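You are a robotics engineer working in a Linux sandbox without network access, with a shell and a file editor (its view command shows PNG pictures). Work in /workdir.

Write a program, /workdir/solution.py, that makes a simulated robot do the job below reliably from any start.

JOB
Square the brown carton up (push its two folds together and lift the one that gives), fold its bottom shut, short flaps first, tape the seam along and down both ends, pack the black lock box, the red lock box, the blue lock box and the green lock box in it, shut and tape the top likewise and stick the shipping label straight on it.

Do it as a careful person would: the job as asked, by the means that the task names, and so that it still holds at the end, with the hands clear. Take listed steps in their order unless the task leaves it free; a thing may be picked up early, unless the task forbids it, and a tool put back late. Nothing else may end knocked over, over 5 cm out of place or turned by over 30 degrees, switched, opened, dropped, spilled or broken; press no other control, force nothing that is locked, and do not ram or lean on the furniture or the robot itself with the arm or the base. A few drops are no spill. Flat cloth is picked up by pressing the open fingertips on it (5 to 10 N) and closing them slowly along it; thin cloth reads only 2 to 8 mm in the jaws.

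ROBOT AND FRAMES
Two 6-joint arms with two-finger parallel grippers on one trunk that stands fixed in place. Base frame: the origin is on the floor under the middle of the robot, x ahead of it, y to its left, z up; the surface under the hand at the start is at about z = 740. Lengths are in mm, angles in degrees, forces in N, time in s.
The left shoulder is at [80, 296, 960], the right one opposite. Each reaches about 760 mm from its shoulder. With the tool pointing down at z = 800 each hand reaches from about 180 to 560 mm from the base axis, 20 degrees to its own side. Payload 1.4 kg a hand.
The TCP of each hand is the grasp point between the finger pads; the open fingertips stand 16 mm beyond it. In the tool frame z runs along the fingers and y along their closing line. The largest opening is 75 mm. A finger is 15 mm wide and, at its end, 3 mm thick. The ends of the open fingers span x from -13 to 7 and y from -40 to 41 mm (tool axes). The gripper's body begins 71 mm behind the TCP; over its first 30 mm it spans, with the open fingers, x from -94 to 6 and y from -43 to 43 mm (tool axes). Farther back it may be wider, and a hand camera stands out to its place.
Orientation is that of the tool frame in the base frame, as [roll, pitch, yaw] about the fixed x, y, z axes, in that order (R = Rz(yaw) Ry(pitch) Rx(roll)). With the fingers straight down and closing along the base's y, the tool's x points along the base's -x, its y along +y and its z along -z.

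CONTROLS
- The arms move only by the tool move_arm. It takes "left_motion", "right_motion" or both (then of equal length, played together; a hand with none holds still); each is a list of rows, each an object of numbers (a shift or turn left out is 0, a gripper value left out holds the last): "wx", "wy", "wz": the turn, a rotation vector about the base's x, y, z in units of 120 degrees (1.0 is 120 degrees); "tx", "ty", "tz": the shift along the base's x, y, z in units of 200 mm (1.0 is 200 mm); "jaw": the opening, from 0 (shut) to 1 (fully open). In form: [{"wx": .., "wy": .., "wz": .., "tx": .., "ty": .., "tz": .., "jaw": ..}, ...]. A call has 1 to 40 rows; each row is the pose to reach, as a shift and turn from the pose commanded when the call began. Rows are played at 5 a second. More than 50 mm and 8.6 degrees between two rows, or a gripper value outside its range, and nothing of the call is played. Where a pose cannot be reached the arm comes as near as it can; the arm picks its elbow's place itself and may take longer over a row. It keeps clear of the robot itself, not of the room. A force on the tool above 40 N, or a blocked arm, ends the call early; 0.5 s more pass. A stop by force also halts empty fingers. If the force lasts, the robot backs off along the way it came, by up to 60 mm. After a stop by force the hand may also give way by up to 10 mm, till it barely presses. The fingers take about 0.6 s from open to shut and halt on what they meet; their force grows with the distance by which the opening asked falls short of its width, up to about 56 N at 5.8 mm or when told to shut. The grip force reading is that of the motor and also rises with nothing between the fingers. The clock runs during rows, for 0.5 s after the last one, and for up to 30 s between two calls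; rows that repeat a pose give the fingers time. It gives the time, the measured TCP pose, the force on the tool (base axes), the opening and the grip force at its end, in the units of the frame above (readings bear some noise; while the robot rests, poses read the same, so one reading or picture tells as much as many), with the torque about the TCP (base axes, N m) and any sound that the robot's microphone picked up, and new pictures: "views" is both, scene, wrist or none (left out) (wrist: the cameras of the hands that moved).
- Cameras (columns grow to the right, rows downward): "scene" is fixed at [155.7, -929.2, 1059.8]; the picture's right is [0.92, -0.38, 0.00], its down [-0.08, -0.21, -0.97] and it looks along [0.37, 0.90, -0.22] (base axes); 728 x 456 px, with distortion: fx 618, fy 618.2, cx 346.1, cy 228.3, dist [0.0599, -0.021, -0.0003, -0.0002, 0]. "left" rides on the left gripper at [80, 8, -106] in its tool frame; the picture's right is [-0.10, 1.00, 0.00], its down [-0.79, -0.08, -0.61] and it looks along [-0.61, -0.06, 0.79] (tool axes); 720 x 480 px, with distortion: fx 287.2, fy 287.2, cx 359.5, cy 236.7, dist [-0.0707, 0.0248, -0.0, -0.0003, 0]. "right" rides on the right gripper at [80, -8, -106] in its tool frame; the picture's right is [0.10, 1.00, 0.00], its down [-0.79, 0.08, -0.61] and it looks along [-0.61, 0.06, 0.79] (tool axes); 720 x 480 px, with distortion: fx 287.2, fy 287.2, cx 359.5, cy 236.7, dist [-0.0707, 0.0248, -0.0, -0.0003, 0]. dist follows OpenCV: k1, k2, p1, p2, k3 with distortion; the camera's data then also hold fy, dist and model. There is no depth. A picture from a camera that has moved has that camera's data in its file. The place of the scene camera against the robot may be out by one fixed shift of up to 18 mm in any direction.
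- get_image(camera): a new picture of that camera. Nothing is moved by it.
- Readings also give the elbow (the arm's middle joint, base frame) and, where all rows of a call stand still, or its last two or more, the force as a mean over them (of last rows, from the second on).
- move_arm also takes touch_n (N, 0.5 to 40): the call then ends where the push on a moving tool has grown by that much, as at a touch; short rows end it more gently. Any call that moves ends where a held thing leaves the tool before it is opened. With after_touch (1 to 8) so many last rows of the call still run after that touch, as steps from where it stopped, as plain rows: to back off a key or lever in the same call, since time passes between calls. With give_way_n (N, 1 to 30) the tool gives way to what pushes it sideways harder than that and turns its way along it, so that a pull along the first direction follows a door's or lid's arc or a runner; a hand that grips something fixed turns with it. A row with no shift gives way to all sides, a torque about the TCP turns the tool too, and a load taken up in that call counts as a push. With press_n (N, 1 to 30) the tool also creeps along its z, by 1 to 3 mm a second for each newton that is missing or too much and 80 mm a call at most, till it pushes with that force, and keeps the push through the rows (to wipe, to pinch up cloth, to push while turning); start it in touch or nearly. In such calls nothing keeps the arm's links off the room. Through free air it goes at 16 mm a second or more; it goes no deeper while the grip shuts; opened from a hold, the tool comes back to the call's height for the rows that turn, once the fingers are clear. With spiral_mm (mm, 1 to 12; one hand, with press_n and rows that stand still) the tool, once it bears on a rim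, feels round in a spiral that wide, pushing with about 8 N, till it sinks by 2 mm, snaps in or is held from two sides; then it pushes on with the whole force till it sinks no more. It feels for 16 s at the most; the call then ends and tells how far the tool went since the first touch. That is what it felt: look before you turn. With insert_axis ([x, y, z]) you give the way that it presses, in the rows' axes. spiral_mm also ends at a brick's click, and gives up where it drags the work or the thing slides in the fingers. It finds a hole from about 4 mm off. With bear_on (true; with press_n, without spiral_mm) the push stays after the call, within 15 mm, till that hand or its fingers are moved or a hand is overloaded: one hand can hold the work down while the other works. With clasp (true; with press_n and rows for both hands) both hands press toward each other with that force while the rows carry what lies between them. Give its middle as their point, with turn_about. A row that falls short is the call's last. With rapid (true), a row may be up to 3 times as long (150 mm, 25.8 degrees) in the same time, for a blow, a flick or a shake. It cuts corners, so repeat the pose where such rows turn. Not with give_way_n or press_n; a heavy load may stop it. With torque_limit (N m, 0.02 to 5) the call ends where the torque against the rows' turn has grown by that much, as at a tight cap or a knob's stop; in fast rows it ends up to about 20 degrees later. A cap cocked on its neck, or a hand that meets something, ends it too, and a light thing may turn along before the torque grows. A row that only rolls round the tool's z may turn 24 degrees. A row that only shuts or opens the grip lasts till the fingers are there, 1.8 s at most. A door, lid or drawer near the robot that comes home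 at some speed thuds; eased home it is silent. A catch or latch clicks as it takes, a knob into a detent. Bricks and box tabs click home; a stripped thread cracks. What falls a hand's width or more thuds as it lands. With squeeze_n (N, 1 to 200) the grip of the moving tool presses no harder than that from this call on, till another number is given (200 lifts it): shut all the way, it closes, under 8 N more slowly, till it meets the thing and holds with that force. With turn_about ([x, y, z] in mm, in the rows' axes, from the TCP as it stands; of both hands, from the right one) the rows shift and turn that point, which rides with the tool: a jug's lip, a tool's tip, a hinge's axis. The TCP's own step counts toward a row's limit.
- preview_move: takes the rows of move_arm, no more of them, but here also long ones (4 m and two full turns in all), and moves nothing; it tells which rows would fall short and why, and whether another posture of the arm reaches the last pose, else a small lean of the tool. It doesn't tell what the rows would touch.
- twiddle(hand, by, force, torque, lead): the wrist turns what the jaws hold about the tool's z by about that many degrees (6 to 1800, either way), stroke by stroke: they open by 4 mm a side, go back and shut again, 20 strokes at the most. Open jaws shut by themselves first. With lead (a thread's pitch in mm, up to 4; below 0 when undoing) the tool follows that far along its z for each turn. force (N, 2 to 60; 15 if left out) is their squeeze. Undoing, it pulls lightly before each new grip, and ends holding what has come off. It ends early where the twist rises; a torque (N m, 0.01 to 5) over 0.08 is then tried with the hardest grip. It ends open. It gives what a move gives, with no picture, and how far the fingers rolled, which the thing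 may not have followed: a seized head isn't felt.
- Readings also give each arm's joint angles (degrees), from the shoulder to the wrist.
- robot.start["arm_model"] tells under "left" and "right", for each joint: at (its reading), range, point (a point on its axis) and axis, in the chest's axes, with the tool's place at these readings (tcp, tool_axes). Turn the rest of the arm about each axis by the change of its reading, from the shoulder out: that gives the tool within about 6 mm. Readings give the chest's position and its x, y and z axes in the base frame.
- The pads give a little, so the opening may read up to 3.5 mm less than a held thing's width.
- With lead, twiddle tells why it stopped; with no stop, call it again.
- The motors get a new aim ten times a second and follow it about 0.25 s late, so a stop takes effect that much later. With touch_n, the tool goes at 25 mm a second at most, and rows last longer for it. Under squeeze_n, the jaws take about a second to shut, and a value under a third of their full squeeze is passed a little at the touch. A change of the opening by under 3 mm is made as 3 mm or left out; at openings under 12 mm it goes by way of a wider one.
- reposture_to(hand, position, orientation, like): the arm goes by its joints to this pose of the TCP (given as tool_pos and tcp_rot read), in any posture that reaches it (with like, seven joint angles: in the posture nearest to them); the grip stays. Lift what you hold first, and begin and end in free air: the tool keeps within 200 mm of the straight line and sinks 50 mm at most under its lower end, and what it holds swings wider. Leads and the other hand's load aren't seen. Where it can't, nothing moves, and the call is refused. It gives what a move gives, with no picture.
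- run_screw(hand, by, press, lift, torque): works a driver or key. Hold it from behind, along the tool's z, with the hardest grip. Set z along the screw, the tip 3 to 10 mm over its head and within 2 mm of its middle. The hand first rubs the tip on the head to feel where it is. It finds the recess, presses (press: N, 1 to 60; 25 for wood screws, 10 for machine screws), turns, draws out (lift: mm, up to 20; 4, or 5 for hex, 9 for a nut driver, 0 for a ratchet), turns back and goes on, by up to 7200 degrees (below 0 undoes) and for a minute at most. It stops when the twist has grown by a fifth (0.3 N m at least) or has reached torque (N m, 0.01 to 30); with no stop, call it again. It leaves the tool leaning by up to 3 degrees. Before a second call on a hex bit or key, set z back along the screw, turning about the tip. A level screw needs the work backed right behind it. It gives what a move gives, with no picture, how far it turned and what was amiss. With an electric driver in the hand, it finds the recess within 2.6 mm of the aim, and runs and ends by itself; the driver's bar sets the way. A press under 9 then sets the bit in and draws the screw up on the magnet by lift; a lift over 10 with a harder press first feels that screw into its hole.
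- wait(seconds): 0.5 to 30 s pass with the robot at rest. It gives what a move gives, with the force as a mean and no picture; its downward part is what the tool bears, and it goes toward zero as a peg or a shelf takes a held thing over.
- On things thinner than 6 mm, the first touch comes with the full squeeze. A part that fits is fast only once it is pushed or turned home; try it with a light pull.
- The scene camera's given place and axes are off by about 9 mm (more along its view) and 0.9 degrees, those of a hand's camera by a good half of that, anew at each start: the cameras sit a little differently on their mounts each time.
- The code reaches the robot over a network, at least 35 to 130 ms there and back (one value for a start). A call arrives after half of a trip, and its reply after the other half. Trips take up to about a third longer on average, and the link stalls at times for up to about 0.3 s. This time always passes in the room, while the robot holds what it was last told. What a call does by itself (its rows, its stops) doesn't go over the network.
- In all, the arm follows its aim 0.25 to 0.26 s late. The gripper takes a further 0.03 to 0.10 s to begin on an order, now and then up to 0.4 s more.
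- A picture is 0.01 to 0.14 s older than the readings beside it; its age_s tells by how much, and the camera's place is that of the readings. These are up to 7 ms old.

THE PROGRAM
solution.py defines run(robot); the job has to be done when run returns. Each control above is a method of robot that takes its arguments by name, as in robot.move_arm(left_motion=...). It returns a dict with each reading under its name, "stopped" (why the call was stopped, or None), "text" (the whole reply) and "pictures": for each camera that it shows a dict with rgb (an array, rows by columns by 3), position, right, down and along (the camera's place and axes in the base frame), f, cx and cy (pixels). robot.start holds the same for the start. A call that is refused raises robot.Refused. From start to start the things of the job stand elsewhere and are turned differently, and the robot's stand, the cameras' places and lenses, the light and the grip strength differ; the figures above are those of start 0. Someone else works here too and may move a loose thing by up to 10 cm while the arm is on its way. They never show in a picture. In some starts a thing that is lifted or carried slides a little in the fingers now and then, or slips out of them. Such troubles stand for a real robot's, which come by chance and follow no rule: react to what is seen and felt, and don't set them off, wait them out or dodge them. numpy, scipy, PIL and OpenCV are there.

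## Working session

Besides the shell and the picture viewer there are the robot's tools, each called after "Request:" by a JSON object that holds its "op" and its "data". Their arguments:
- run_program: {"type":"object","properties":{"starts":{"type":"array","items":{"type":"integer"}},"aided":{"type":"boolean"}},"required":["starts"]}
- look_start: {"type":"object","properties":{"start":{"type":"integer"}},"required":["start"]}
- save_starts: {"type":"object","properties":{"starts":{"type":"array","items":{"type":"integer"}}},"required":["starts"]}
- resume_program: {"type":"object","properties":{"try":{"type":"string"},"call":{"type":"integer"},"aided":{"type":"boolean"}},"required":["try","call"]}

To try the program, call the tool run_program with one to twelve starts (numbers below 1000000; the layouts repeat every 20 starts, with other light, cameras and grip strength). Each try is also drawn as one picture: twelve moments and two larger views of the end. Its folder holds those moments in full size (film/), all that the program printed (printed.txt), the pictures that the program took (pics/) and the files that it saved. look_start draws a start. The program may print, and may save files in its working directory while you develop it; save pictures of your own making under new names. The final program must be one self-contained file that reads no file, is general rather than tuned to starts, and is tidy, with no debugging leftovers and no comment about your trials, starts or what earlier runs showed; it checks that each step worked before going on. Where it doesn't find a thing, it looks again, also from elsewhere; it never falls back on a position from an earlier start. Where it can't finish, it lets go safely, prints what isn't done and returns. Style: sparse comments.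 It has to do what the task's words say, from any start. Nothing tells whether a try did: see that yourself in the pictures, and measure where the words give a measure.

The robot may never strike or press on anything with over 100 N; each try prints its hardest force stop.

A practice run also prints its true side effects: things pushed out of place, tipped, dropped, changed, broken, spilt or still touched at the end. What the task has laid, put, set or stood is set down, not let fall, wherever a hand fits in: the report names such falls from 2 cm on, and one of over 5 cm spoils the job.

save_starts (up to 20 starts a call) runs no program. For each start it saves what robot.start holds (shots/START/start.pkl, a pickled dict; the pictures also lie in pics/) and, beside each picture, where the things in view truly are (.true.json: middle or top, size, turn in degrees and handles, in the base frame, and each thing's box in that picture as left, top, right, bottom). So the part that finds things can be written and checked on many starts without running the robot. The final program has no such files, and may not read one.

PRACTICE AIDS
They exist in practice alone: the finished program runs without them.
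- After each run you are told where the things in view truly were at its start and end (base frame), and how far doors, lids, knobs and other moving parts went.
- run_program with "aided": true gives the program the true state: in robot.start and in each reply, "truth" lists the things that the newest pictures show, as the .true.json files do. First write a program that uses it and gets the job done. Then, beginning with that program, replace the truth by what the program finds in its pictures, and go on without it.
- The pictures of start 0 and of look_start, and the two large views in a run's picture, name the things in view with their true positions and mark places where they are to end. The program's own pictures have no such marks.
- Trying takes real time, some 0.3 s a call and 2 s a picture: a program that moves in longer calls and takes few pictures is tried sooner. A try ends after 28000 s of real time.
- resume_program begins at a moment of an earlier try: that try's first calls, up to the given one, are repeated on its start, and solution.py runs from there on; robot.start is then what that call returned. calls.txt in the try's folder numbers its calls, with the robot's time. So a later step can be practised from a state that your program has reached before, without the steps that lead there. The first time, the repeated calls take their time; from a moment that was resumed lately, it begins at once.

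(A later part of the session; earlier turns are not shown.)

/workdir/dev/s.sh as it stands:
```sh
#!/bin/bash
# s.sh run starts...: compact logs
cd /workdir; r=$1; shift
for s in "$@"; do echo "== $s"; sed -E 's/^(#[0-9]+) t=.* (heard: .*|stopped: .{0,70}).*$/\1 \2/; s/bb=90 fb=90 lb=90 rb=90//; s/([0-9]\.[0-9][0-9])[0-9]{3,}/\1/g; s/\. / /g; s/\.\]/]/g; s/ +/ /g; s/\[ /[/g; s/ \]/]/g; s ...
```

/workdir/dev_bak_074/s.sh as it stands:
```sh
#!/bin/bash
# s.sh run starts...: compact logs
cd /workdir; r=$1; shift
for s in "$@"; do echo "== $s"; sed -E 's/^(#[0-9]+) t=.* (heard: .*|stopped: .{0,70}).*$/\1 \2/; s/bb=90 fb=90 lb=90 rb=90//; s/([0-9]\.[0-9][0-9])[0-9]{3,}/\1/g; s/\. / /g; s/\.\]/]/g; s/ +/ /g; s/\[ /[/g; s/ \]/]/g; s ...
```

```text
truly, at the start (base frame, mm): brown carton middle [377.0, -212.0, 742.0], turned -144.0 degrees; black lock box middle [431.0, 20.0, 758.0], turned 5.0 degrees; brown carton inside top [354.0, -181.0, 818.0], turned -144.0 degrees; red lock box middle [532.0, 108.0, 758.0], turned -102.0 degrees; blue lock box middle [521.0, -86.0, 758.0], turned -52.0 degrees; green lock box middle [702.0, 43.0, 758.0], turned 33.0 degrees; shipping label middle [709.0, -85.0, 815.0], turned -144.0 degrees; brown carton left wall middle [405.0, -192.0, 748.0], turned to 2.0 degrees (shut 90.0, open 0.0); brown carton left bottom flap middle [358.0, -127.0, 748.0], turned to 0.0 degrees (shut 90.0, open 0.0); brown carton front bottom flap middle [327.0, -145.0, 742.0], turned to 0.0 degrees (shut 90.0, open 0.0); brown carton left top flap middle [453.0, -256.0, 748.0], turned to 0.0 degrees (shut 90.0, open 0.0); brown carton front top flap middle [427.0, -280.0, 742.0], turned to 0.0 degrees (shut 90.0, open 0.0); brown carton back wall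 middle [256.0, -301.0, 751.0], turned to 178.0 degrees (shut 90.0, open 0.0); brown carton back bottom flap middle [207.0, -234.0, 751.0], turned to 0.0 degrees (shut 90.0, open 0.0); brown carton back top flap middle [306.0, -369.0, 751.0], turned to 0.0 degrees (shut 90.0, open 0.0); carton leaflet middle [544.0, -434.0, 873.0], turned -153.0 degrees
truly, at the end (base frame, mm): brown carton middle [465.0, -71.0, 787.0], turned -51.0 degrees; shipping label middle [388.0, -140.0, 835.0], turned -140.0 degrees; brown carton back top flap middle [376.0, -145.0, 833.0], turned to 90.2 degrees (shut 90.0, open 0.0); brown carton back wall middle [346.0, -169.0, 787.0], turned to 90.5 degrees (shut 90.0, open 0.0); brown carton right top flap middle [452.0, -177.0, 829.0], turned to 89.9 degrees (shut 90.0, open 0.0); blue tape gun middle [131.0, -537.0, 769.0], turned -9.0 degrees; brown carton left top flap middle [359.0, -63.0, 829.0], turned to 89.9 degrees (shut 90.0, open 0.0); brown carton right wall middle [476.0, -207.0, 787.0], turned to 89.5 degrees (shut 90.0, open 0.0); brown carton back bottom flap middle [376.0, -145.0, 742.0], turned to 90.0 degrees (shut 90.0, open 0.0); brown carton front top flap middle [435.0, -95.0, 833.0], turned to 90.2 degrees (shut 90.0, open 0.0); carton leaflet middle [544.0, -434.0, 873.0], turned -153.0 degrees; brown carton left wall middle [335.0, -33.0, 787.0], turned to 89.5 degrees (shut 90.0, open 0.0)
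truly, parts that move: brown carton left wall turns from 90 (shut) to 0 (open) degrees: 2 at the start, 2 to 135 on the way, 89.5 at the end; brown carton left bottom flap turns from 90 (shut) to 0 (open) degrees: 0 at the start, 0 to 120.6 on the way, 89.7 at the end; brown carton front bottom flap turns from 90 (shut) to 0 (open) degrees: 0 at the start, -0.1 to 90.3 on the way, 90 at the end; brown carton left top flap turns from 90 (shut) to 0 (open) degrees: 0 at the start, 0 to 119.1 on the way, 89.9 at the end; brown carton front top flap turns from 90 (shut) to 0 (open) degrees: 0 at the start, -14.5 to 90.3 on the way, 90.2 at the end; brown carton back wall turns from 90 (shut) to 0 (open) degrees: 178 at the start, 45 to 178 on the way, 90.5 at the end; brown carton back bottom flap turns from 90 (shut) to 0 (open) degrees: 0 at the start, -11.6 to 90.3 on the way, 90 at the end; brown carton back top flap turns from 90 (shut) to 0 (open) degrees: 0 at the start, -0.8 to 90.3 on the way, 90.2 at the end

start 293: the program ran to its end; ended at 1055 s after 479 calls; force stops 0; side effects: none; picture: runs/093_start293/film.png
truly, at the start (base frame, mm): black lock box middle [527.0, 198.0, 758.0], turned -124.0 degrees; brown carton inside top [432.0, -125.0, 818.0], turned -104.0 degrees; red lock box middle [322.0, 85.0, 758.0], turned 173.0 degrees; blue lock box middle [528.0, 54.0, 758.0], turned 11.0 degrees; green lock box middle [340.0, 259.0, 758.0], turned -106.0 degrees; shipping label middle [650.0, 90.0, 815.0], turned -87.0 degrees; brown carton front bottom flap middle [389.0, -115.0, 742.0], turned to 0.0 degrees (shut 90.0, open 0.0); brown carton left bottom flap middle [401.0, -82.0, 748.0], turned to 0.0 degrees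 (shut 90.0, open 0.0); brown carton back bottom flap middle [353.0, -260.0, 751.0], turned to 0.0 degrees (shut 90.0, open 0.0); brown carton left wall middle [479.0, -101.0, 748.0], turned to 2.0 degrees (shut 90.0, open 0.0); brown carton right bottom flap middle [349.0, -295.0, 744.0], turned to -0.0 degrees (shut 90.0, open 0.0); brown carton back wall middle [435.0, -280.0, 751.0], turned to 178.0 degrees (shut 90.0, open 0.0); brown carton right wall middle [426.0, -315.0, 744.0], turned to 2.0 degrees (shut 90.0, open 0.0); brown carton left top flap middle [556.0, -120.0, 748.0], turned to 0.0 degrees (shut 90.0, open 0.0); brown carton front top flap middle [552.0, -155.0, 742.0], turned to 0.0 degrees (shut 90.0, open 0.0); brown carton back top flap middle [516.0, -300.0, 751.0], turned to 0.0 degrees (shut 90.0, open 0.0)
truly, at the end (base frame, mm): brown carton middle [461.0, -52.0, 787.0], turned -49.0 degrees; shipping label middle [388.0, -131.0, 835.0], turned -138.0 degrees; brown carton back wall middle [345.0, -153.0, 787.0], turned to 90.3 degrees (shut 90.0, open 0.0); brown carton back top flap middle [374.0, -128.0, 833.0], turned to 90.3 degrees (shut 90.0, open 0.0); brown carton right top flap middle [451.0, -158.0, 829.0], turned to 89.9 degrees (shut 90.0, open 0.0); brown carton right wall middle [476.0, -187.0, 787.0], turned to 89.7 degrees (shut 90.0, open 0.0); brown carton left top flap middle [355.0, -47.0, 829.0], turned to 89.9 degrees (shut 90.0, open 0.0); brown carton back bottom flap middle [374.0, -128.0, 742.0], turned to 90.0 degrees (shut 90.0, open 0.0); blue tape gun middle [437.0, -498.0, 769.0], turned 13.0 degrees; brown carton front top flap middle [432.0, -77.0, 833.0], turned to 90.2 degrees (shut 90.0, open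 0.0); brown carton left wall middle [330.0, -18.0, 787.0], turned to 89.7 degrees (shut 90.0, open 0.0)
truly, parts that move: brown carton front bottom flap turns from 90 (shut) to 0 (open) degrees: 0 at the start, -0.1 to 90.3 on the way, 90 at the end; brown carton left bottom flap turns from 90 (shut) to 0 (open) degrees: 0 at the start, 0 to 120.3 on the way, 89.7 at the end; brown carton back bottom flap turns from 90 (shut) to 0 (open) degrees: 0 at the start, -13.6 to 90.3 on the way, 90 at the end; brown carton left wall turns from 90 (shut) to 0 (open) degrees: 2 at the start, 2 to 135 on the way, 89.7 at the end; brown carton right bottom flap turns from 90 (shut) to 0 (open) degrees: -0 at the start, -0 to 120.4 on the way, 89.7 at the end; brown carton back wall turns from 90 (shut) to 0 (open) degrees: 178 at the start, 45 to 178 on the way, 90.3 at the end; brown carton right wall turns from 90 (shut) to 0 (open) degrees: 2 at the start, 2 to 135 on the way, 89.7 at the end; brown carton left top flap turns from 90 (shut) to 0 (open) degrees: 0 at the start, 0 to 118.2 on the way, 89.9 at the end

start 299: the program ran to its end; ended at 1346 s after 582 calls; force stops 0; side effects: none; picture: runs/093_start299/film.png
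truly, at the start (base frame, mm): brown carton middle [327.0, -166.0, 742.0], turned -119.0 degrees; black lock box middle [467.0, -10.0, 758.0], turned -30.0 degrees; brown carton inside top [293.0, -146.0, 818.0], turned -119.0 degrees; red lock box middle [578.0, 159.0, 758.0], turned -157.0 degrees; blue lock box middle [649.0, 34.0, 758.0], turned -91.0 degrees; green lock box middle [581.0, -233.0, 758.0], turned 19.0 degrees; shipping label middle [676.0, -105.0, 815.0], turned -145.0 degrees; brown carton left bottom flap middle [274.0, -96.0, 748.0], turned to 0.0 degrees (shut 90.0, open 0.0); brown carton left wall middle [344.0, -135.0, 748.0], turned to 2.0 degrees (shut 90.0, open 0.0); brown carton front bottom flap middle [254.0, -125.0, 742.0], turned to 0.0 degrees (shut 90.0, open 0.0); brown carton left top flap middle [414.0, -174.0, 748.0], turned to 0.0 degrees (shut 90.0, open 0.0); brown carton front top flap middle [400.0, -206.0, 742.0], turned to 0.0 degrees (shut 90.0, open 0.0); brown carton back wall middle [254.0, -296.0, 751.0], turned to 178.0 degrees (shut 90.0, open 0.0); brown carton back bottom flap middle [181.0, -256.0, 751.0], turned to 0.0 degrees (shut 90.0, open 0.0); brown carton back top flap middle [327.0, -337.0, 751.0], turned to 0.0 degrees (shut 90.0, open 0.0)
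truly, at the end (base frame, mm): brown carton middle [465.0, -126.0, 787.0], turned -49.0 degrees; shipping label middle [394.0, -201.0, 835.0], turned -139.0 degrees; brown carton back top flap middle [378.0, -201.0, 833.0], turned to 90.2 degrees (shut 90.0, open 0.0); brown carton back wall middle [349.0, -226.0, 787.0], turned to 90.1 degrees (shut 90.0, open 0.0); brown carton right top flap middle [455.0, -232.0, 829.0], turned to 89.9 degrees (shut 90.0, open 0.0); brown carton left top flap middle [359.0, -120.0, 829.0], turned to 89.9 degrees (shut 90.0, open 0.0); brown carton front top flap middle [436.0, -151.0, 833.0], turned to 90.2 degrees (shut 90.0, open 0.0); brown carton back bottom flap middle [378.0, -201.0, 742.0], turned to 90.0 degrees (shut 90.0, open 0.0); blue tape gun middle [115.0, -531.0, 769.0], turned -35.0 degrees; brown carton right wall middle [480.0, -261.0, 787.0], turned to 89.9 degrees (shut 90.0, open 0.0); brown carton left wall middle [334.0, -91.0, 787.0], turned to 89.9 degrees (shut 90.0, open 0.0); carton leaflet middle [542.0, -564.0, 873.0], turned -144.0 degrees
truly, parts that move: brown carton left bottom flap turns from 90 (shut) to 0 (open) degrees: 0 at the start, 0 to 120 on the way, 89.7 at the end; brown carton left wall turns from 90 (shut) to 0 (open) degrees: 2 at the start, 2 to 135 on the way, 89.9 at the end; brown carton front bottom flap turns from 90 (shut) to 0 (open) degrees: 0 at the start, -4.8 to 90.3 on the way, 90 at the end; brown carton left top flap turns from 90 (shut) to 0 (open) degrees: 0 at the start, 0 to 117.1 on the way, 89.9 at the end; brown carton front top flap turns from 90 (shut) to 0 (open) degrees: 0 at the start, -15.4 to 90.3 on the way, 90.2 at the end; brown carton back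 wall turns from 90 (shut) to 0 (open) degrees: 178 at the start, 45 to 178 on the way, 90.1 at the end; brown carton back bottom flap turns from 90 (shut) to 0 (open) degrees: 0 at the start, -12.7 to 90.3 on the way, 90 at the end; brown carton back top flap turns from 90 (shut) to 0 (open) degrees: 0 at the start, -1.2 to 90.4 on the way, 90.2 at the end

start 283: the program ran to its end; ended at 1155 s after 514 calls; force stops 0; side effects: none; picture: runs/093_start283/film.png
truly, at the start (base frame, mm): brown carton middle [449.0, -12.0, 742.0], turned -90.0 degrees; black lock box middle [455.0, 172.0, 758.0], turned 76.0 degrees; brown carton inside top [410.0, -12.0, 818.0], turned -90.0 degrees; red lock box middle [367.0, 295.0, 758.0], turned 22.0 degrees; blue lock box middle [587.0, 175.0, 758.0], turned -74.0 degrees; green lock box middle [517.0, 300.0, 758.0], turned -6.0 degrees; shipping label middle [691.0, 159.0, 815.0], turned -93.0 degrees; brown carton front bottom flap middle [366.0, -11.0, 742.0], turned to 0.0 degrees (shut 90.0, open 0.0); brown carton left bottom flap middle [370.0, 24.0, 748.0], turned to 0.0 degrees (shut 90.0, open 0.0); brown carton back bottom flap middle [365.0, -161.0, 751.0], turned to 0.0 degrees (shut 90.0, open 0.0); brown carton right bottom flap middle [368.0, -196.0, 744.0], turned to -0.0 degrees (shut 90.0, open 0.0); brown carton left wall middle [450.0, 23.0, 748.0], turned to 2.0 degrees (shut 90.0, open 0.0); brown carton back wall middle [449.0, -162.0, 751.0], turned to 178.0 degrees (shut 90.0, open 0.0); brown carton right wall middle [448.0, -197.0, 744.0], turned to 2.0 degrees (shut 90.0, open 0.0); brown carton left top flap middle [530.0, 23.0, 748.0], turned to 0.0 degrees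 (shut 90.0, open 0.0); brown carton front top flap middle [533.0, -12.0, 742.0], turned to 0.0 degrees (shut 90.0, open 0.0)
truly, at the end (base frame, mm): brown carton middle [489.0, -95.0, 787.0], turned -51.0 degrees; shipping label middle [413.0, -173.0, 835.0], turned -140.0 degrees; brown carton back top flap middle [400.0, -169.0, 833.0], turned to 90.3 degrees (shut 90.0, open 0.0); brown carton back wall middle [370.0, -193.0, 787.0], turned to 90.0 degrees (shut 90.0, open 0.0); brown carton right top flap middle [477.0, -201.0, 829.0], turned to 89.9 degrees (shut 90.0, open 0.0); brown carton left top flap middle [383.0, -87.0, 829.0], turned to 89.9 degrees (shut 90.0, open 0.0); brown carton back bottom flap middle [400.0, -169.0, 742.0], turned to 90.0 degrees (shut 90.0, open 0.0); brown carton front top flap middle [460.0, -120.0, 833.0], turned to 90.2 degrees (shut 90.0, open 0.0); brown carton right wall middle [501.0, -231.0, 787.0], turned to 90.0 degrees (shut 90.0, open 0.0); brown carton left wall middle [359.0, -58.0, 787.0], turned to 90.0 degrees (shut 90.0, open 0.0); blue tape gun middle [495.0, -391.0, 769.0], turned 1.0 degrees
truly, parts that move: brown carton front bottom flap turns from 90 (shut) to 0 (open) degrees: 0 at the start, -3.1 to 90.3 on the way, 90 at the end; brown carton left bottom flap turns from 90 (shut) to 0 (open) degrees: 0 at the start, 0 to 121.4 on the way, 89.7 at the end; brown carton back bottom flap turns from 90 (shut) to 0 (open) degrees: 0 at the start, -14.2 to 90.3 on the way, 90 at the end; brown carton right bottom flap turns from 90 (shut) to 0 (open) degrees: -0 at the start, -0 to 121.9 on the way, 89.7 at the end; brown carton left wall turns from 90 (shut) to 0 (open) degrees: 2 at the start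, 2 to 135 on the way, 90 at the end; brown carton back wall turns from 90 (shut) to 0 (open) degrees: 178 at the start, 45 to 178 on the way, 90 at the end; brown carton right wall turns from 90 (shut) to 0 (open) degrees: 2 at the start, 2 to 135 on the way, 90 at the end; brown carton left top flap turns from 90 (shut) to 0 (open) degrees: 0 at the start, 0 to 119.8 on the way, 89.9 at the end

start 281: the program ran to its end; ended at 1027 s after 468 calls; force stops 0; side effects: none; picture: runs/093_start281/film.png
truly, at the start (base frame, mm): brown carton middle [470.0, -23.0, 742.0], turned -82.0 degrees; black lock box middle [268.0, 166.0, 758.0], turned -104.0 degrees; brown carton inside top [430.0, -29.0, 818.0], turned -82.0 degrees; red lock box middle [314.0, 290.0, 758.0], turned 99.0 degrees; blue lock box middle [472.0, 174.0, 758.0], turned 136.0 degrees; green lock box middle [455.0, 325.0, 758.0], turned 154.0 degrees; shipping label middle [630.0, 228.0, 815.0], turned -102.0 degrees; brown carton left bottom flap middle [385.0, 0.0, 748.0], turned to 0.0 degrees (shut 90.0, open 0.0); brown carton front bottom flap middle [387.0, -35.0, 742.0], turned to 0.0 degrees (shut 90.0, open 0.0); brown carton left wall middle [465.0, 12.0, 748.0], turned to 2.0 degrees (shut 90.0, open 0.0); brown carton back bottom flap middle [409.0, -183.0, 751.0], turned to 0.0 degrees (shut 90.0, open 0.0); brown carton right bottom flap middle [418.0, -218.0, 744.0], turned to -0.0 degrees (shut 90.0, open 0.0); brown carton back wall middle [492.0, -171.0, 751.0], turned to 178.0 degrees (shut 90.0, open 0.0); brown carton left top flap middle [544.0, 23.0, 748.0], turned to 0.0 degrees (shut 90.0, open 0.0); brown carton front top flap middle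 [553.0, -11.0, 742.0], turned to 0.0 degrees (shut 90.0, open 0.0); brown carton back top flap middle [574.0, -159.0, 751.0], turned to 0.0 degrees (shut 90.0, open 0.0)
truly, at the end (base frame, mm): brown carton middle [464.0, -50.0, 787.0], turned -50.0 degrees; shipping label middle [386.0, -123.0, 835.0], turned -140.0 degrees; blue tape gun middle [391.0, -358.0, 769.0], turned 6.0 degrees; brown carton back wall middle [346.0, -148.0, 787.0], turned to 90.5 degrees (shut 90.0, open 0.0); brown carton back top flap middle [375.0, -124.0, 833.0], turned to 90.2 degrees (shut 90.0, open 0.0); brown carton right top flap middle [451.0, -156.0, 829.0], turned to 89.9 degrees (shut 90.0, open 0.0); brown carton right wall middle [476.0, -185.0, 787.0], turned to 89.5 degrees (shut 90.0, open 0.0); brown carton back bottom flap middle [375.0, -124.0, 742.0], turned to 90.0 degrees (shut 90.0, open 0.0); brown carton left top flap middle [358.0, -42.0, 829.0], turned to 89.9 degrees (shut 90.0, open 0.0); brown carton front top flap middle [434.0, -74.0, 833.0], turned to 90.2 degrees (shut 90.0, open 0.0); brown carton left wall middle [333.0, -13.0, 787.0], turned to 89.5 degrees (shut 90.0, open 0.0)
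truly, parts that move: brown carton left bottom flap turns from 90 (shut) to 0 (open) degrees: 0 at the start, 0 to 119.1 on the way, 89.7 at the end; brown carton front bottom flap turns from 90 (shut) to 0 (open) degrees: 0 at the start, -0.1 to 90.3 on the way, 90 at the end; brown carton left wall turns from 90 (shut) to 0 (open) degrees: 2 at the start, 2 to 135 on the way, 89.5 at the end; brown carton back bottom flap turns from 90 (shut) to 0 (open) degrees: 0 at the start, -14.4 to 90.3 on the way, 90 at the end; brown carton right bottom flap turns from 90 (shut) to 0 (open) degrees: -0 at the start, -0 to 121.1 on the way, 89.7 at the end; brown carton back wall turns from 90 (shut) to 0 (open) degrees: 178 at the start, 45 to 178 on the way, 90.5 at the end; brown carton left top flap turns from 90 (shut) to 0 (open) degrees: 0 at the start, 0 to 118.7 on the way, 89.9 at the end; brown carton front top flap turns from 90 (shut) to 0 (open) degrees: 0 at the start, -13.9 to 90.3 on the way, 90.2 at the end

start 282: the program ran to its end; ended at 1057 s after 482 calls; force stops 0; side effects: none; picture: runs/093_start282/film.png
truly, at the start (base frame, mm): brown carton middle [384.0, -91.0, 742.0], turned -90.0 degrees; black lock box middle [368.0, 74.0, 758.0], turned 164.0 degrees; brown carton inside top [344.0, -91.0, 818.0], turned -90.0 degrees; red lock box middle [311.0, 221.0, 758.0], turned -41.0 degrees; blue lock box middle [620.0, -31.0, 758.0], turned -16.0 degrees; green lock box middle [453.0, 223.0, 758.0], turned 52.0 degrees; shipping label middle [625.0, 130.0, 815.0], turned -90.0 degrees; brown carton left bottom flap middle [304.0, -56.0, 748.0], turned to 0.0 degrees (shut 90.0, open 0.0); brown carton front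 bottom flap middle [300.0, -91.0, 742.0], turned to 0.0 degrees (shut 90.0, open 0.0); brown carton left wall middle [384.0, -56.0, 748.0], turned to 2.0 degrees (shut 90.0, open 0.0); brown carton back bottom flap middle [300.0, -241.0, 751.0], turned to 0.0 degrees (shut 90.0, open 0.0); brown carton back wall middle [384.0, -241.0, 751.0], turned to 178.0 degrees (shut 90.0, open 0.0); brown carton right bottom flap middle [304.0, -276.0, 744.0], turned to -0.0 degrees (shut 90.0, open 0.0); brown carton left top flap middle [464.0, -56.0, 748.0], turned to 0.0 degrees (shut 90.0, open 0.0); brown carton front top flap middle [468.0, -91.0, 742.0], turned to 0.0 degrees (shut 90.0, open 0.0); brown carton right wall middle [383.0, -276.0, 744.0], turned to 2.0 degrees (shut 90.0, open 0.0)
truly, at the end (base frame, mm): brown carton middle [473.0, -97.0, 787.0], turned -51.0 degrees; shipping label middle [396.0, -174.0, 835.0], turned -141.0 degrees; brown carton back top flap middle [385.0, -172.0, 833.0], turned to 90.2 degrees (shut 90.0, open 0.0); brown carton back wall middle [356.0, -196.0, 787.0], turned to 91.0 degrees (shut 90.0, open 0.0); brown carton right top flap middle [461.0, -204.0, 829.0], turned to 89.9 degrees (shut 90.0, open 0.0); brown carton left top flap middle [368.0, -89.0, 829.0], turned to 89.9 degrees (shut 90.0, open 0.0); brown carton back bottom flap middle [385.0, -172.0, 742.0], turned to 90.0 degrees (shut 90.0, open 0.0); brown carton front top flap middle [444.0, -121.0, 833.0], turned to 90.2 degrees (shut 90.0, open 0.0); brown carton right wall middle [485.0, -234.0, 787.0], turned to 89.0 degrees (shut 90.0, open 0.0); brown carton left wall middle [344.0, -60.0, 787.0], turned to 89.0 degrees (shut 90.0, open 0.0); blue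 tape gun middle [509.0, -495.0, 769.0], turned 9.0 degrees
truly, parts that move: brown carton left bottom flap turns from 90 (shut) to 0 (open) degrees: 0 at the start, 0 to 120.1 on the way, 89.7 at the end; brown carton front bottom flap turns from 90 (shut) to 0 (open) degrees: 0 at the start, -0.1 to 90.3 on the way, 90 at the end; brown carton left wall turns from 90 (shut) to 0 (open) degrees: 2 at the start, 2 to 134.5 on the way, 89 at the end; brown carton back bottom flap turns from 90 (shut) to 0 (open) degrees: 0 at the start, -14.3 to 90.3 on the way, 90 at the end; brown carton back wall turns from 90 (shut) to 0 (open) degrees: 178 at the start, 45.5 to 178 on the way, 91 at the end; brown carton right bottom flap turns from 90 (shut) to 0 (open) degrees: -0 at the start, -0 to 121.5 on the way, 89.7 at the end; brown carton left top flap turns from 90 (shut) to 0 (open) degrees: 0 at the start, 0 to 120.6 on the way, 89.9 at the end; brown carton front top flap turns from 90 (shut) to 0 (open) degrees: 0 at the start, -15.9 to 90.3 on the way, 90.2 at the end

start 286: the program ran to its end; ended at 1065 s after 486 calls; force stops 0; side effects: none; picture: runs/093_start286/film.png
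truly, at the start (base frame, mm): brown carton middle [355.0, -82.0, 742.0], turned -91.0 degrees; black lock box middle [356.0, 122.0, 758.0], turned -10.0 degrees; brown carton inside top [315.0, -81.0, 818.0], turned -91.0 degrees; red lock box middle [367.0, 276.0, 758.0], turned -13.0 degrees; blue lock box middle [634.0, -77.0, 758.0], turned 175.0 degrees; green lock box middle [525.0, 58.0, 758.0], turned -164.0 degrees; shipping label middle [636.0, 149.0, 815.0], turned -98.0 degrees; brown carton left bottom flap middle [276.0, -46.0, 748.0], turned to 0.0 degrees (shut 90.0, open 0.0); brown carton left wall middle [356.0, -47.0, 748.0], turned to 2.0 degrees (shut 90.0, open 0.0); brown carton front bottom flap middle [271.0, -81.0, 742.0], turned to 0.0 degrees (shut 90.0, open 0.0); brown carton left top flap middle [435.0, -48.0, 748.0], turned to 0.0 degrees (shut 90.0, open 0.0); brown carton front top flap middle [439.0, -83.0, 742.0], turned to 0.0 degrees (shut 90.0, open 0.0); brown carton back wall middle [353.0, -232.0, 751.0], turned to 178.0 degrees (shut 90.0, open 0.0); brown carton back bottom flap middle [269.0, -231.0, 751.0], turned to 0.0 degrees (shut 90.0, open 0.0); brown carton back top flap middle [437.0, -233.0, 751.0], turned to 0.0 degrees (shut 90.0, open 0.0); brown carton right bottom flap middle [272.0, -266.0, 744.0], turned to -0.0 degrees (shut 90.0, open 0.0)
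truly, at the end (base frame, mm): brown carton middle [460.0, -91.0, 787.0], turned -49.0 degrees; shipping label middle [383.0, -168.0, 835.0], turned -139.0 degrees; brown carton back top flap middle [373.0, -167.0, 833.0], turned to 90.2 degrees (shut 90.0, open 0.0); brown carton back wall middle [344.0, -192.0, 787.0], turned to 90.3 degrees (shut 90.0, open 0.0); brown carton right top flap middle [450.0, -198.0, 829.0], turned to 89.9 degrees (shut 90.0, open 0.0); brown carton left top flap middle [354.0, -86.0, 829.0], turned to 89.9 degrees (shut 90.0, open 0.0); brown carton back bottom flap middle [373.0, -167.0, 742.0], turned to 90.0 degrees (shut 90.0, open 0.0); brown carton front top flap middle [431.0, -116.0, 833.0], turned to 90.2 degrees (shut 90.0, open 0.0); brown carton right wall middle [475.0, -227.0, 787.0], turned to 89.7 degrees (shut 90.0, open 0.0); brown carton left wall middle [329.0, -57.0, 787.0], turned to 89.7 degrees (shut 90.0, open 0.0); blue tape gun middle [459.0, -526.0, 769.0], turned 6.0 degrees
truly, parts that move: brown carton left bottom flap turns from 90 (shut) to 0 (open) degrees: 0 at the start, 0 to 121.5 on the way, 89.7 at the end; brown carton left wall turns from 90 (shut) to 0 (open) degrees: 2 at the start, 2 to 91.9 on the way, 89.7 at the end; brown carton front bottom flap turns from 90 (shut) to 0 (open) degrees: 0 at the start, -2 to 90.3 on the way, 90 at the end; brown carton left top flap turns from 90 (shut) to 0 (open) degrees: 0 at the start, 0 to 118.2 on the way, 89.9 at the end; brown carton front top flap turns from 90 (shut) to 0 (open) degrees: 0 at the start, -16.1 to 90.3 on the way, 90.2 at the end; brown carton back wall turns from 90 (shut) to 0 (open) degrees: 178 at the start, 45 to 178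 on the way, 90.3 at the end; brown carton back bottom flap turns from 90 (shut) to 0 (open) degrees: 0 at the start, -15.2 to 90.3 on the way, 90 at the end; brown carton back top flap turns from 90 (shut) to 0 (open) degrees: 0 at the start, -0.9 to 90.3 on the way, 90.2 at the end

start 292: the program ran to its end; ended at 1079 s after 491 calls; force stops 0; side effects: none; picture: runs/093_start292/film.png
truly, at the start (base frame, mm): brown carton middle [413.0, -37.0, 742.0], turned -66.0 degrees; black lock box middle [361.0, 239.0, 758.0], turned 33.0 degrees; brown carton inside top [377.0, -53.0, 818.0], turned -66.0 degrees; red lock box middle [391.0, 420.0, 758.0], turned 7.0 degrees; blue lock box middle [494.0, 169.0, 758.0], turned 152.0 degrees; green lock box middle [568.0, 338.0, 758.0], turned -69.0 degrees; shipping label middle [673.0, 209.0, 815.0], turned -86.0 degrees; brown carton left bottom flap middle [326.0, -37.0, 748.0], turned to 0.0 degrees (shut 90.0, open 0.0); brown carton front bottom flap middle [336.0, -70.0, 742.0], turned to 0.0 degrees (shut 90.0, open 0.0); brown carton left wall middle [399.0, -5.0, 748.0], turned to 2.0 degrees (shut 90.0, open 0.0); brown carton back bottom flap middle [396.0, -208.0, 751.0], turned to 0.0 degrees (shut 90.0, open 0.0); brown carton left top flap middle [472.0, 27.0, 748.0], turned to 0.0 degrees (shut 90.0, open 0.0); brown carton front top flap middle [490.0, -3.0, 742.0], turned to 0.0 degrees (shut 90.0, open 0.0); brown carton back wall middle [473.0, -174.0, 751.0], turned to 178.0 degrees (shut 90.0, open 0.0); brown carton right bottom flap middle [414.0, -238.0, 744.0], turned to -0.0 degrees (shut 90.0, open 0.0); brown carton back top flap middle [550.0, -141.0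, 751.0], turned to 0.0 degrees (shut 90.0, open 0.0)
truly, at the end (base frame, mm): brown carton middle [470.0, -96.0, 787.0], turned -48.0 degrees; shipping label middle [396.0, -174.0, 835.0], turned -138.0 degrees; brown carton back top flap middle [385.0, -174.0, 833.0], turned to 90.2 degrees (shut 90.0, open 0.0); brown carton back wall middle [357.0, -199.0, 787.0], turned to 90.7 degrees (shut 90.0, open 0.0); brown carton right top flap middle [462.0, -203.0, 829.0], turned to 89.9 degrees (shut 90.0, open 0.0); brown carton left top flap middle [365.0, -92.0, 829.0], turned to 89.9 degrees (shut 90.0, open 0.0); brown carton back bottom flap middle [385.0, -174.0, 742.0], turned to 90.0 degrees (shut 90.0, open 0.0); brown carton front top flap middle [442.0, -121.0, 833.0], turned to 90.2 degrees (shut 90.0, open 0.0); brown carton right wall middle [488.0, -231.0, 787.0], turned to 89.3 degrees (shut 90.0, open 0.0); brown carton left wall middle [339.0, -64.0, 787.0], turned to 89.3 degrees (shut 90.0, open 0.0); blue tape gun middle [486.0, -411.0, 769.0], turned -10.0 degrees
truly, parts that move: brown carton left bottom flap turns from 90 (shut) to 0 (open) degrees: 0 at the start, 0 to 112 on the way, 89.7 at the end; brown carton front bottom flap turns from 90 (shut) to 0 (open) degrees: 0 at the start, -12.7 to 90.3 on the way, 90 at the end; brown carton left wall turns from 90 (shut) to 0 (open) degrees: 2 at the start, 2 to 133.9 on the way, 89.3 at the end; brown carton back bottom flap turns from 90 (shut) to 0 (open) degrees: 0 at the start, -15.7 to 90.3 on the way, 90 at the end; brown carton left top flap turns from 90 (shut) to 0 (open) degrees: 0 at the start, 0 to 119.3 on the way, 89.9 at the end; brown carton front top flap turns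 from 90 (shut) to 0 (open) degrees: 0 at the start, -16.3 to 90.3 on the way, 90.2 at the end; brown carton back wall turns from 90 (shut) to 0 (open) degrees: 178 at the start, 46.1 to 178 on the way, 90.7 at the end; brown carton right bottom flap turns from 90 (shut) to 0 (open) degrees: -0 at the start, -0 to 121.7 on the way, 89.7 at the end

start 294: the program ran to its end; ended at 1109 s after 489 calls; force stops 0; side effects: none; picture: runs/093_start294/film.png
truly, at the start (base frame, mm): brown carton middle [326.0, -115.0, 742.0], turned -80.0 degrees; black lock box middle [311.0, 66.0, 758.0], turned 10.0 degrees; brown carton inside top [287.0, -121.0, 818.0], turned -80.0 degrees; red lock box middle [326.0, 274.0, 758.0], turned 41.0 degrees; blue lock box middle [462.0, 65.0, 758.0], turned -7.0 degrees; green lock box middle [477.0, 172.0, 758.0], turned -21.0 degrees; shipping label middle [651.0, 146.0, 815.0], turned -67.0 degrees; brown carton left bottom flap middle [241.0, -94.0, 748.0], turned to 0.0 degrees (shut 90.0, open 0.0); brown carton left wall middle [320.0, -80.0, 748.0], turned to 2.0 degrees (shut 90.0, open 0.0); brown carton front bottom flap middle [243.0, -129.0, 742.0], turned to 0.0 degrees (shut 90.0, open 0.0); brown carton left top flap middle [399.0, -66.0, 748.0], turned to 0.0 degrees (shut 90.0, open 0.0); brown carton front top flap middle [408.0, -100.0, 742.0], turned to 0.0 degrees (shut 90.0, open 0.0); brown carton back bottom flap middle [269.0, -277.0, 751.0], turned to 0.0 degrees (shut 90.0, open 0.0); brown carton back wall middle [351.0, -262.0, 751.0], turned to 178.0 degrees (shut 90.0, open 0.0); brown carton right bottom flap middle [278.0, -311.0, 744.0], turned to -0.0 degrees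 (shut 90.0, open 0.0); brown carton back top flap middle [434.0, -248.0, 751.0], turned to 0.0 degrees (shut 90.0, open 0.0)
truly, at the end (base frame, mm): brown carton middle [466.0, -92.0, 787.0], turned -52.0 degrees; shipping label middle [388.0, -164.0, 835.0], turned -141.0 degrees; brown carton back top flap middle [376.0, -164.0, 833.0], turned to 90.2 degrees (shut 90.0, open 0.0); brown carton back wall middle [346.0, -188.0, 787.0], turned to 90.4 degrees (shut 90.0, open 0.0); brown carton right top flap middle [452.0, -198.0, 829.0], turned to 89.9 degrees (shut 90.0, open 0.0); brown carton left top flap middle [360.0, -82.0, 829.0], turned to 89.9 degrees (shut 90.0, open 0.0); brown carton right wall middle [475.0, -228.0, 787.0], turned to 89.6 degrees (shut 90.0, open 0.0); brown carton back bottom flap middle [376.0, -164.0, 742.0], turned to 90.0 degrees (shut 90.0, open 0.0); brown carton front top flap middle [436.0, -116.0, 833.0], turned to 90.2 degrees (shut 90.0, open 0.0); brown carton left wall middle [336.0, -52.0, 787.0], turned to 89.6 degrees (shut 90.0, open 0.0); blue tape gun middle [462.0, -519.0, 769.0], turned 1.0 degrees
truly, parts that move: brown carton left bottom flap turns from 90 (shut) to 0 (open) degrees: 0 at the start, 0 to 120.9 on the way, 89.7 at the end; brown carton left wall turns from 90 (shut) to 0 (open) degrees: 2 at the start, 2 to 134.4 on the way, 89.6 at the end; brown carton front bottom flap turns from 90 (shut) to 0 (open) degrees: 0 at the start, 0 to 90.3 on the way, 90 at the end; brown carton left top flap turns from 90 (shut) to 0 (open) degrees: 0 at the start, 0 to 119.7 on the way, 89.9 at the end; brown carton front top flap turns from 90 (shut) to 0 (open) degrees: 0 at the start, -16.2 to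 90.3 on the way, 90.2 at the end; brown carton back bottom flap turns from 90 (shut) to 0 (open) degrees: 0 at the start, -15.5 to 90.3 on the way, 90 at the end; brown carton back wall turns from 90 (shut) to 0 (open) degrees: 178 at the start, 45.6 to 178 on the way, 90.4 at the end; brown carton right bottom flap turns from 90 (shut) to 0 (open) degrees: -0 at the start, -0 to 121.8 on the way, 89.7 at the end
```

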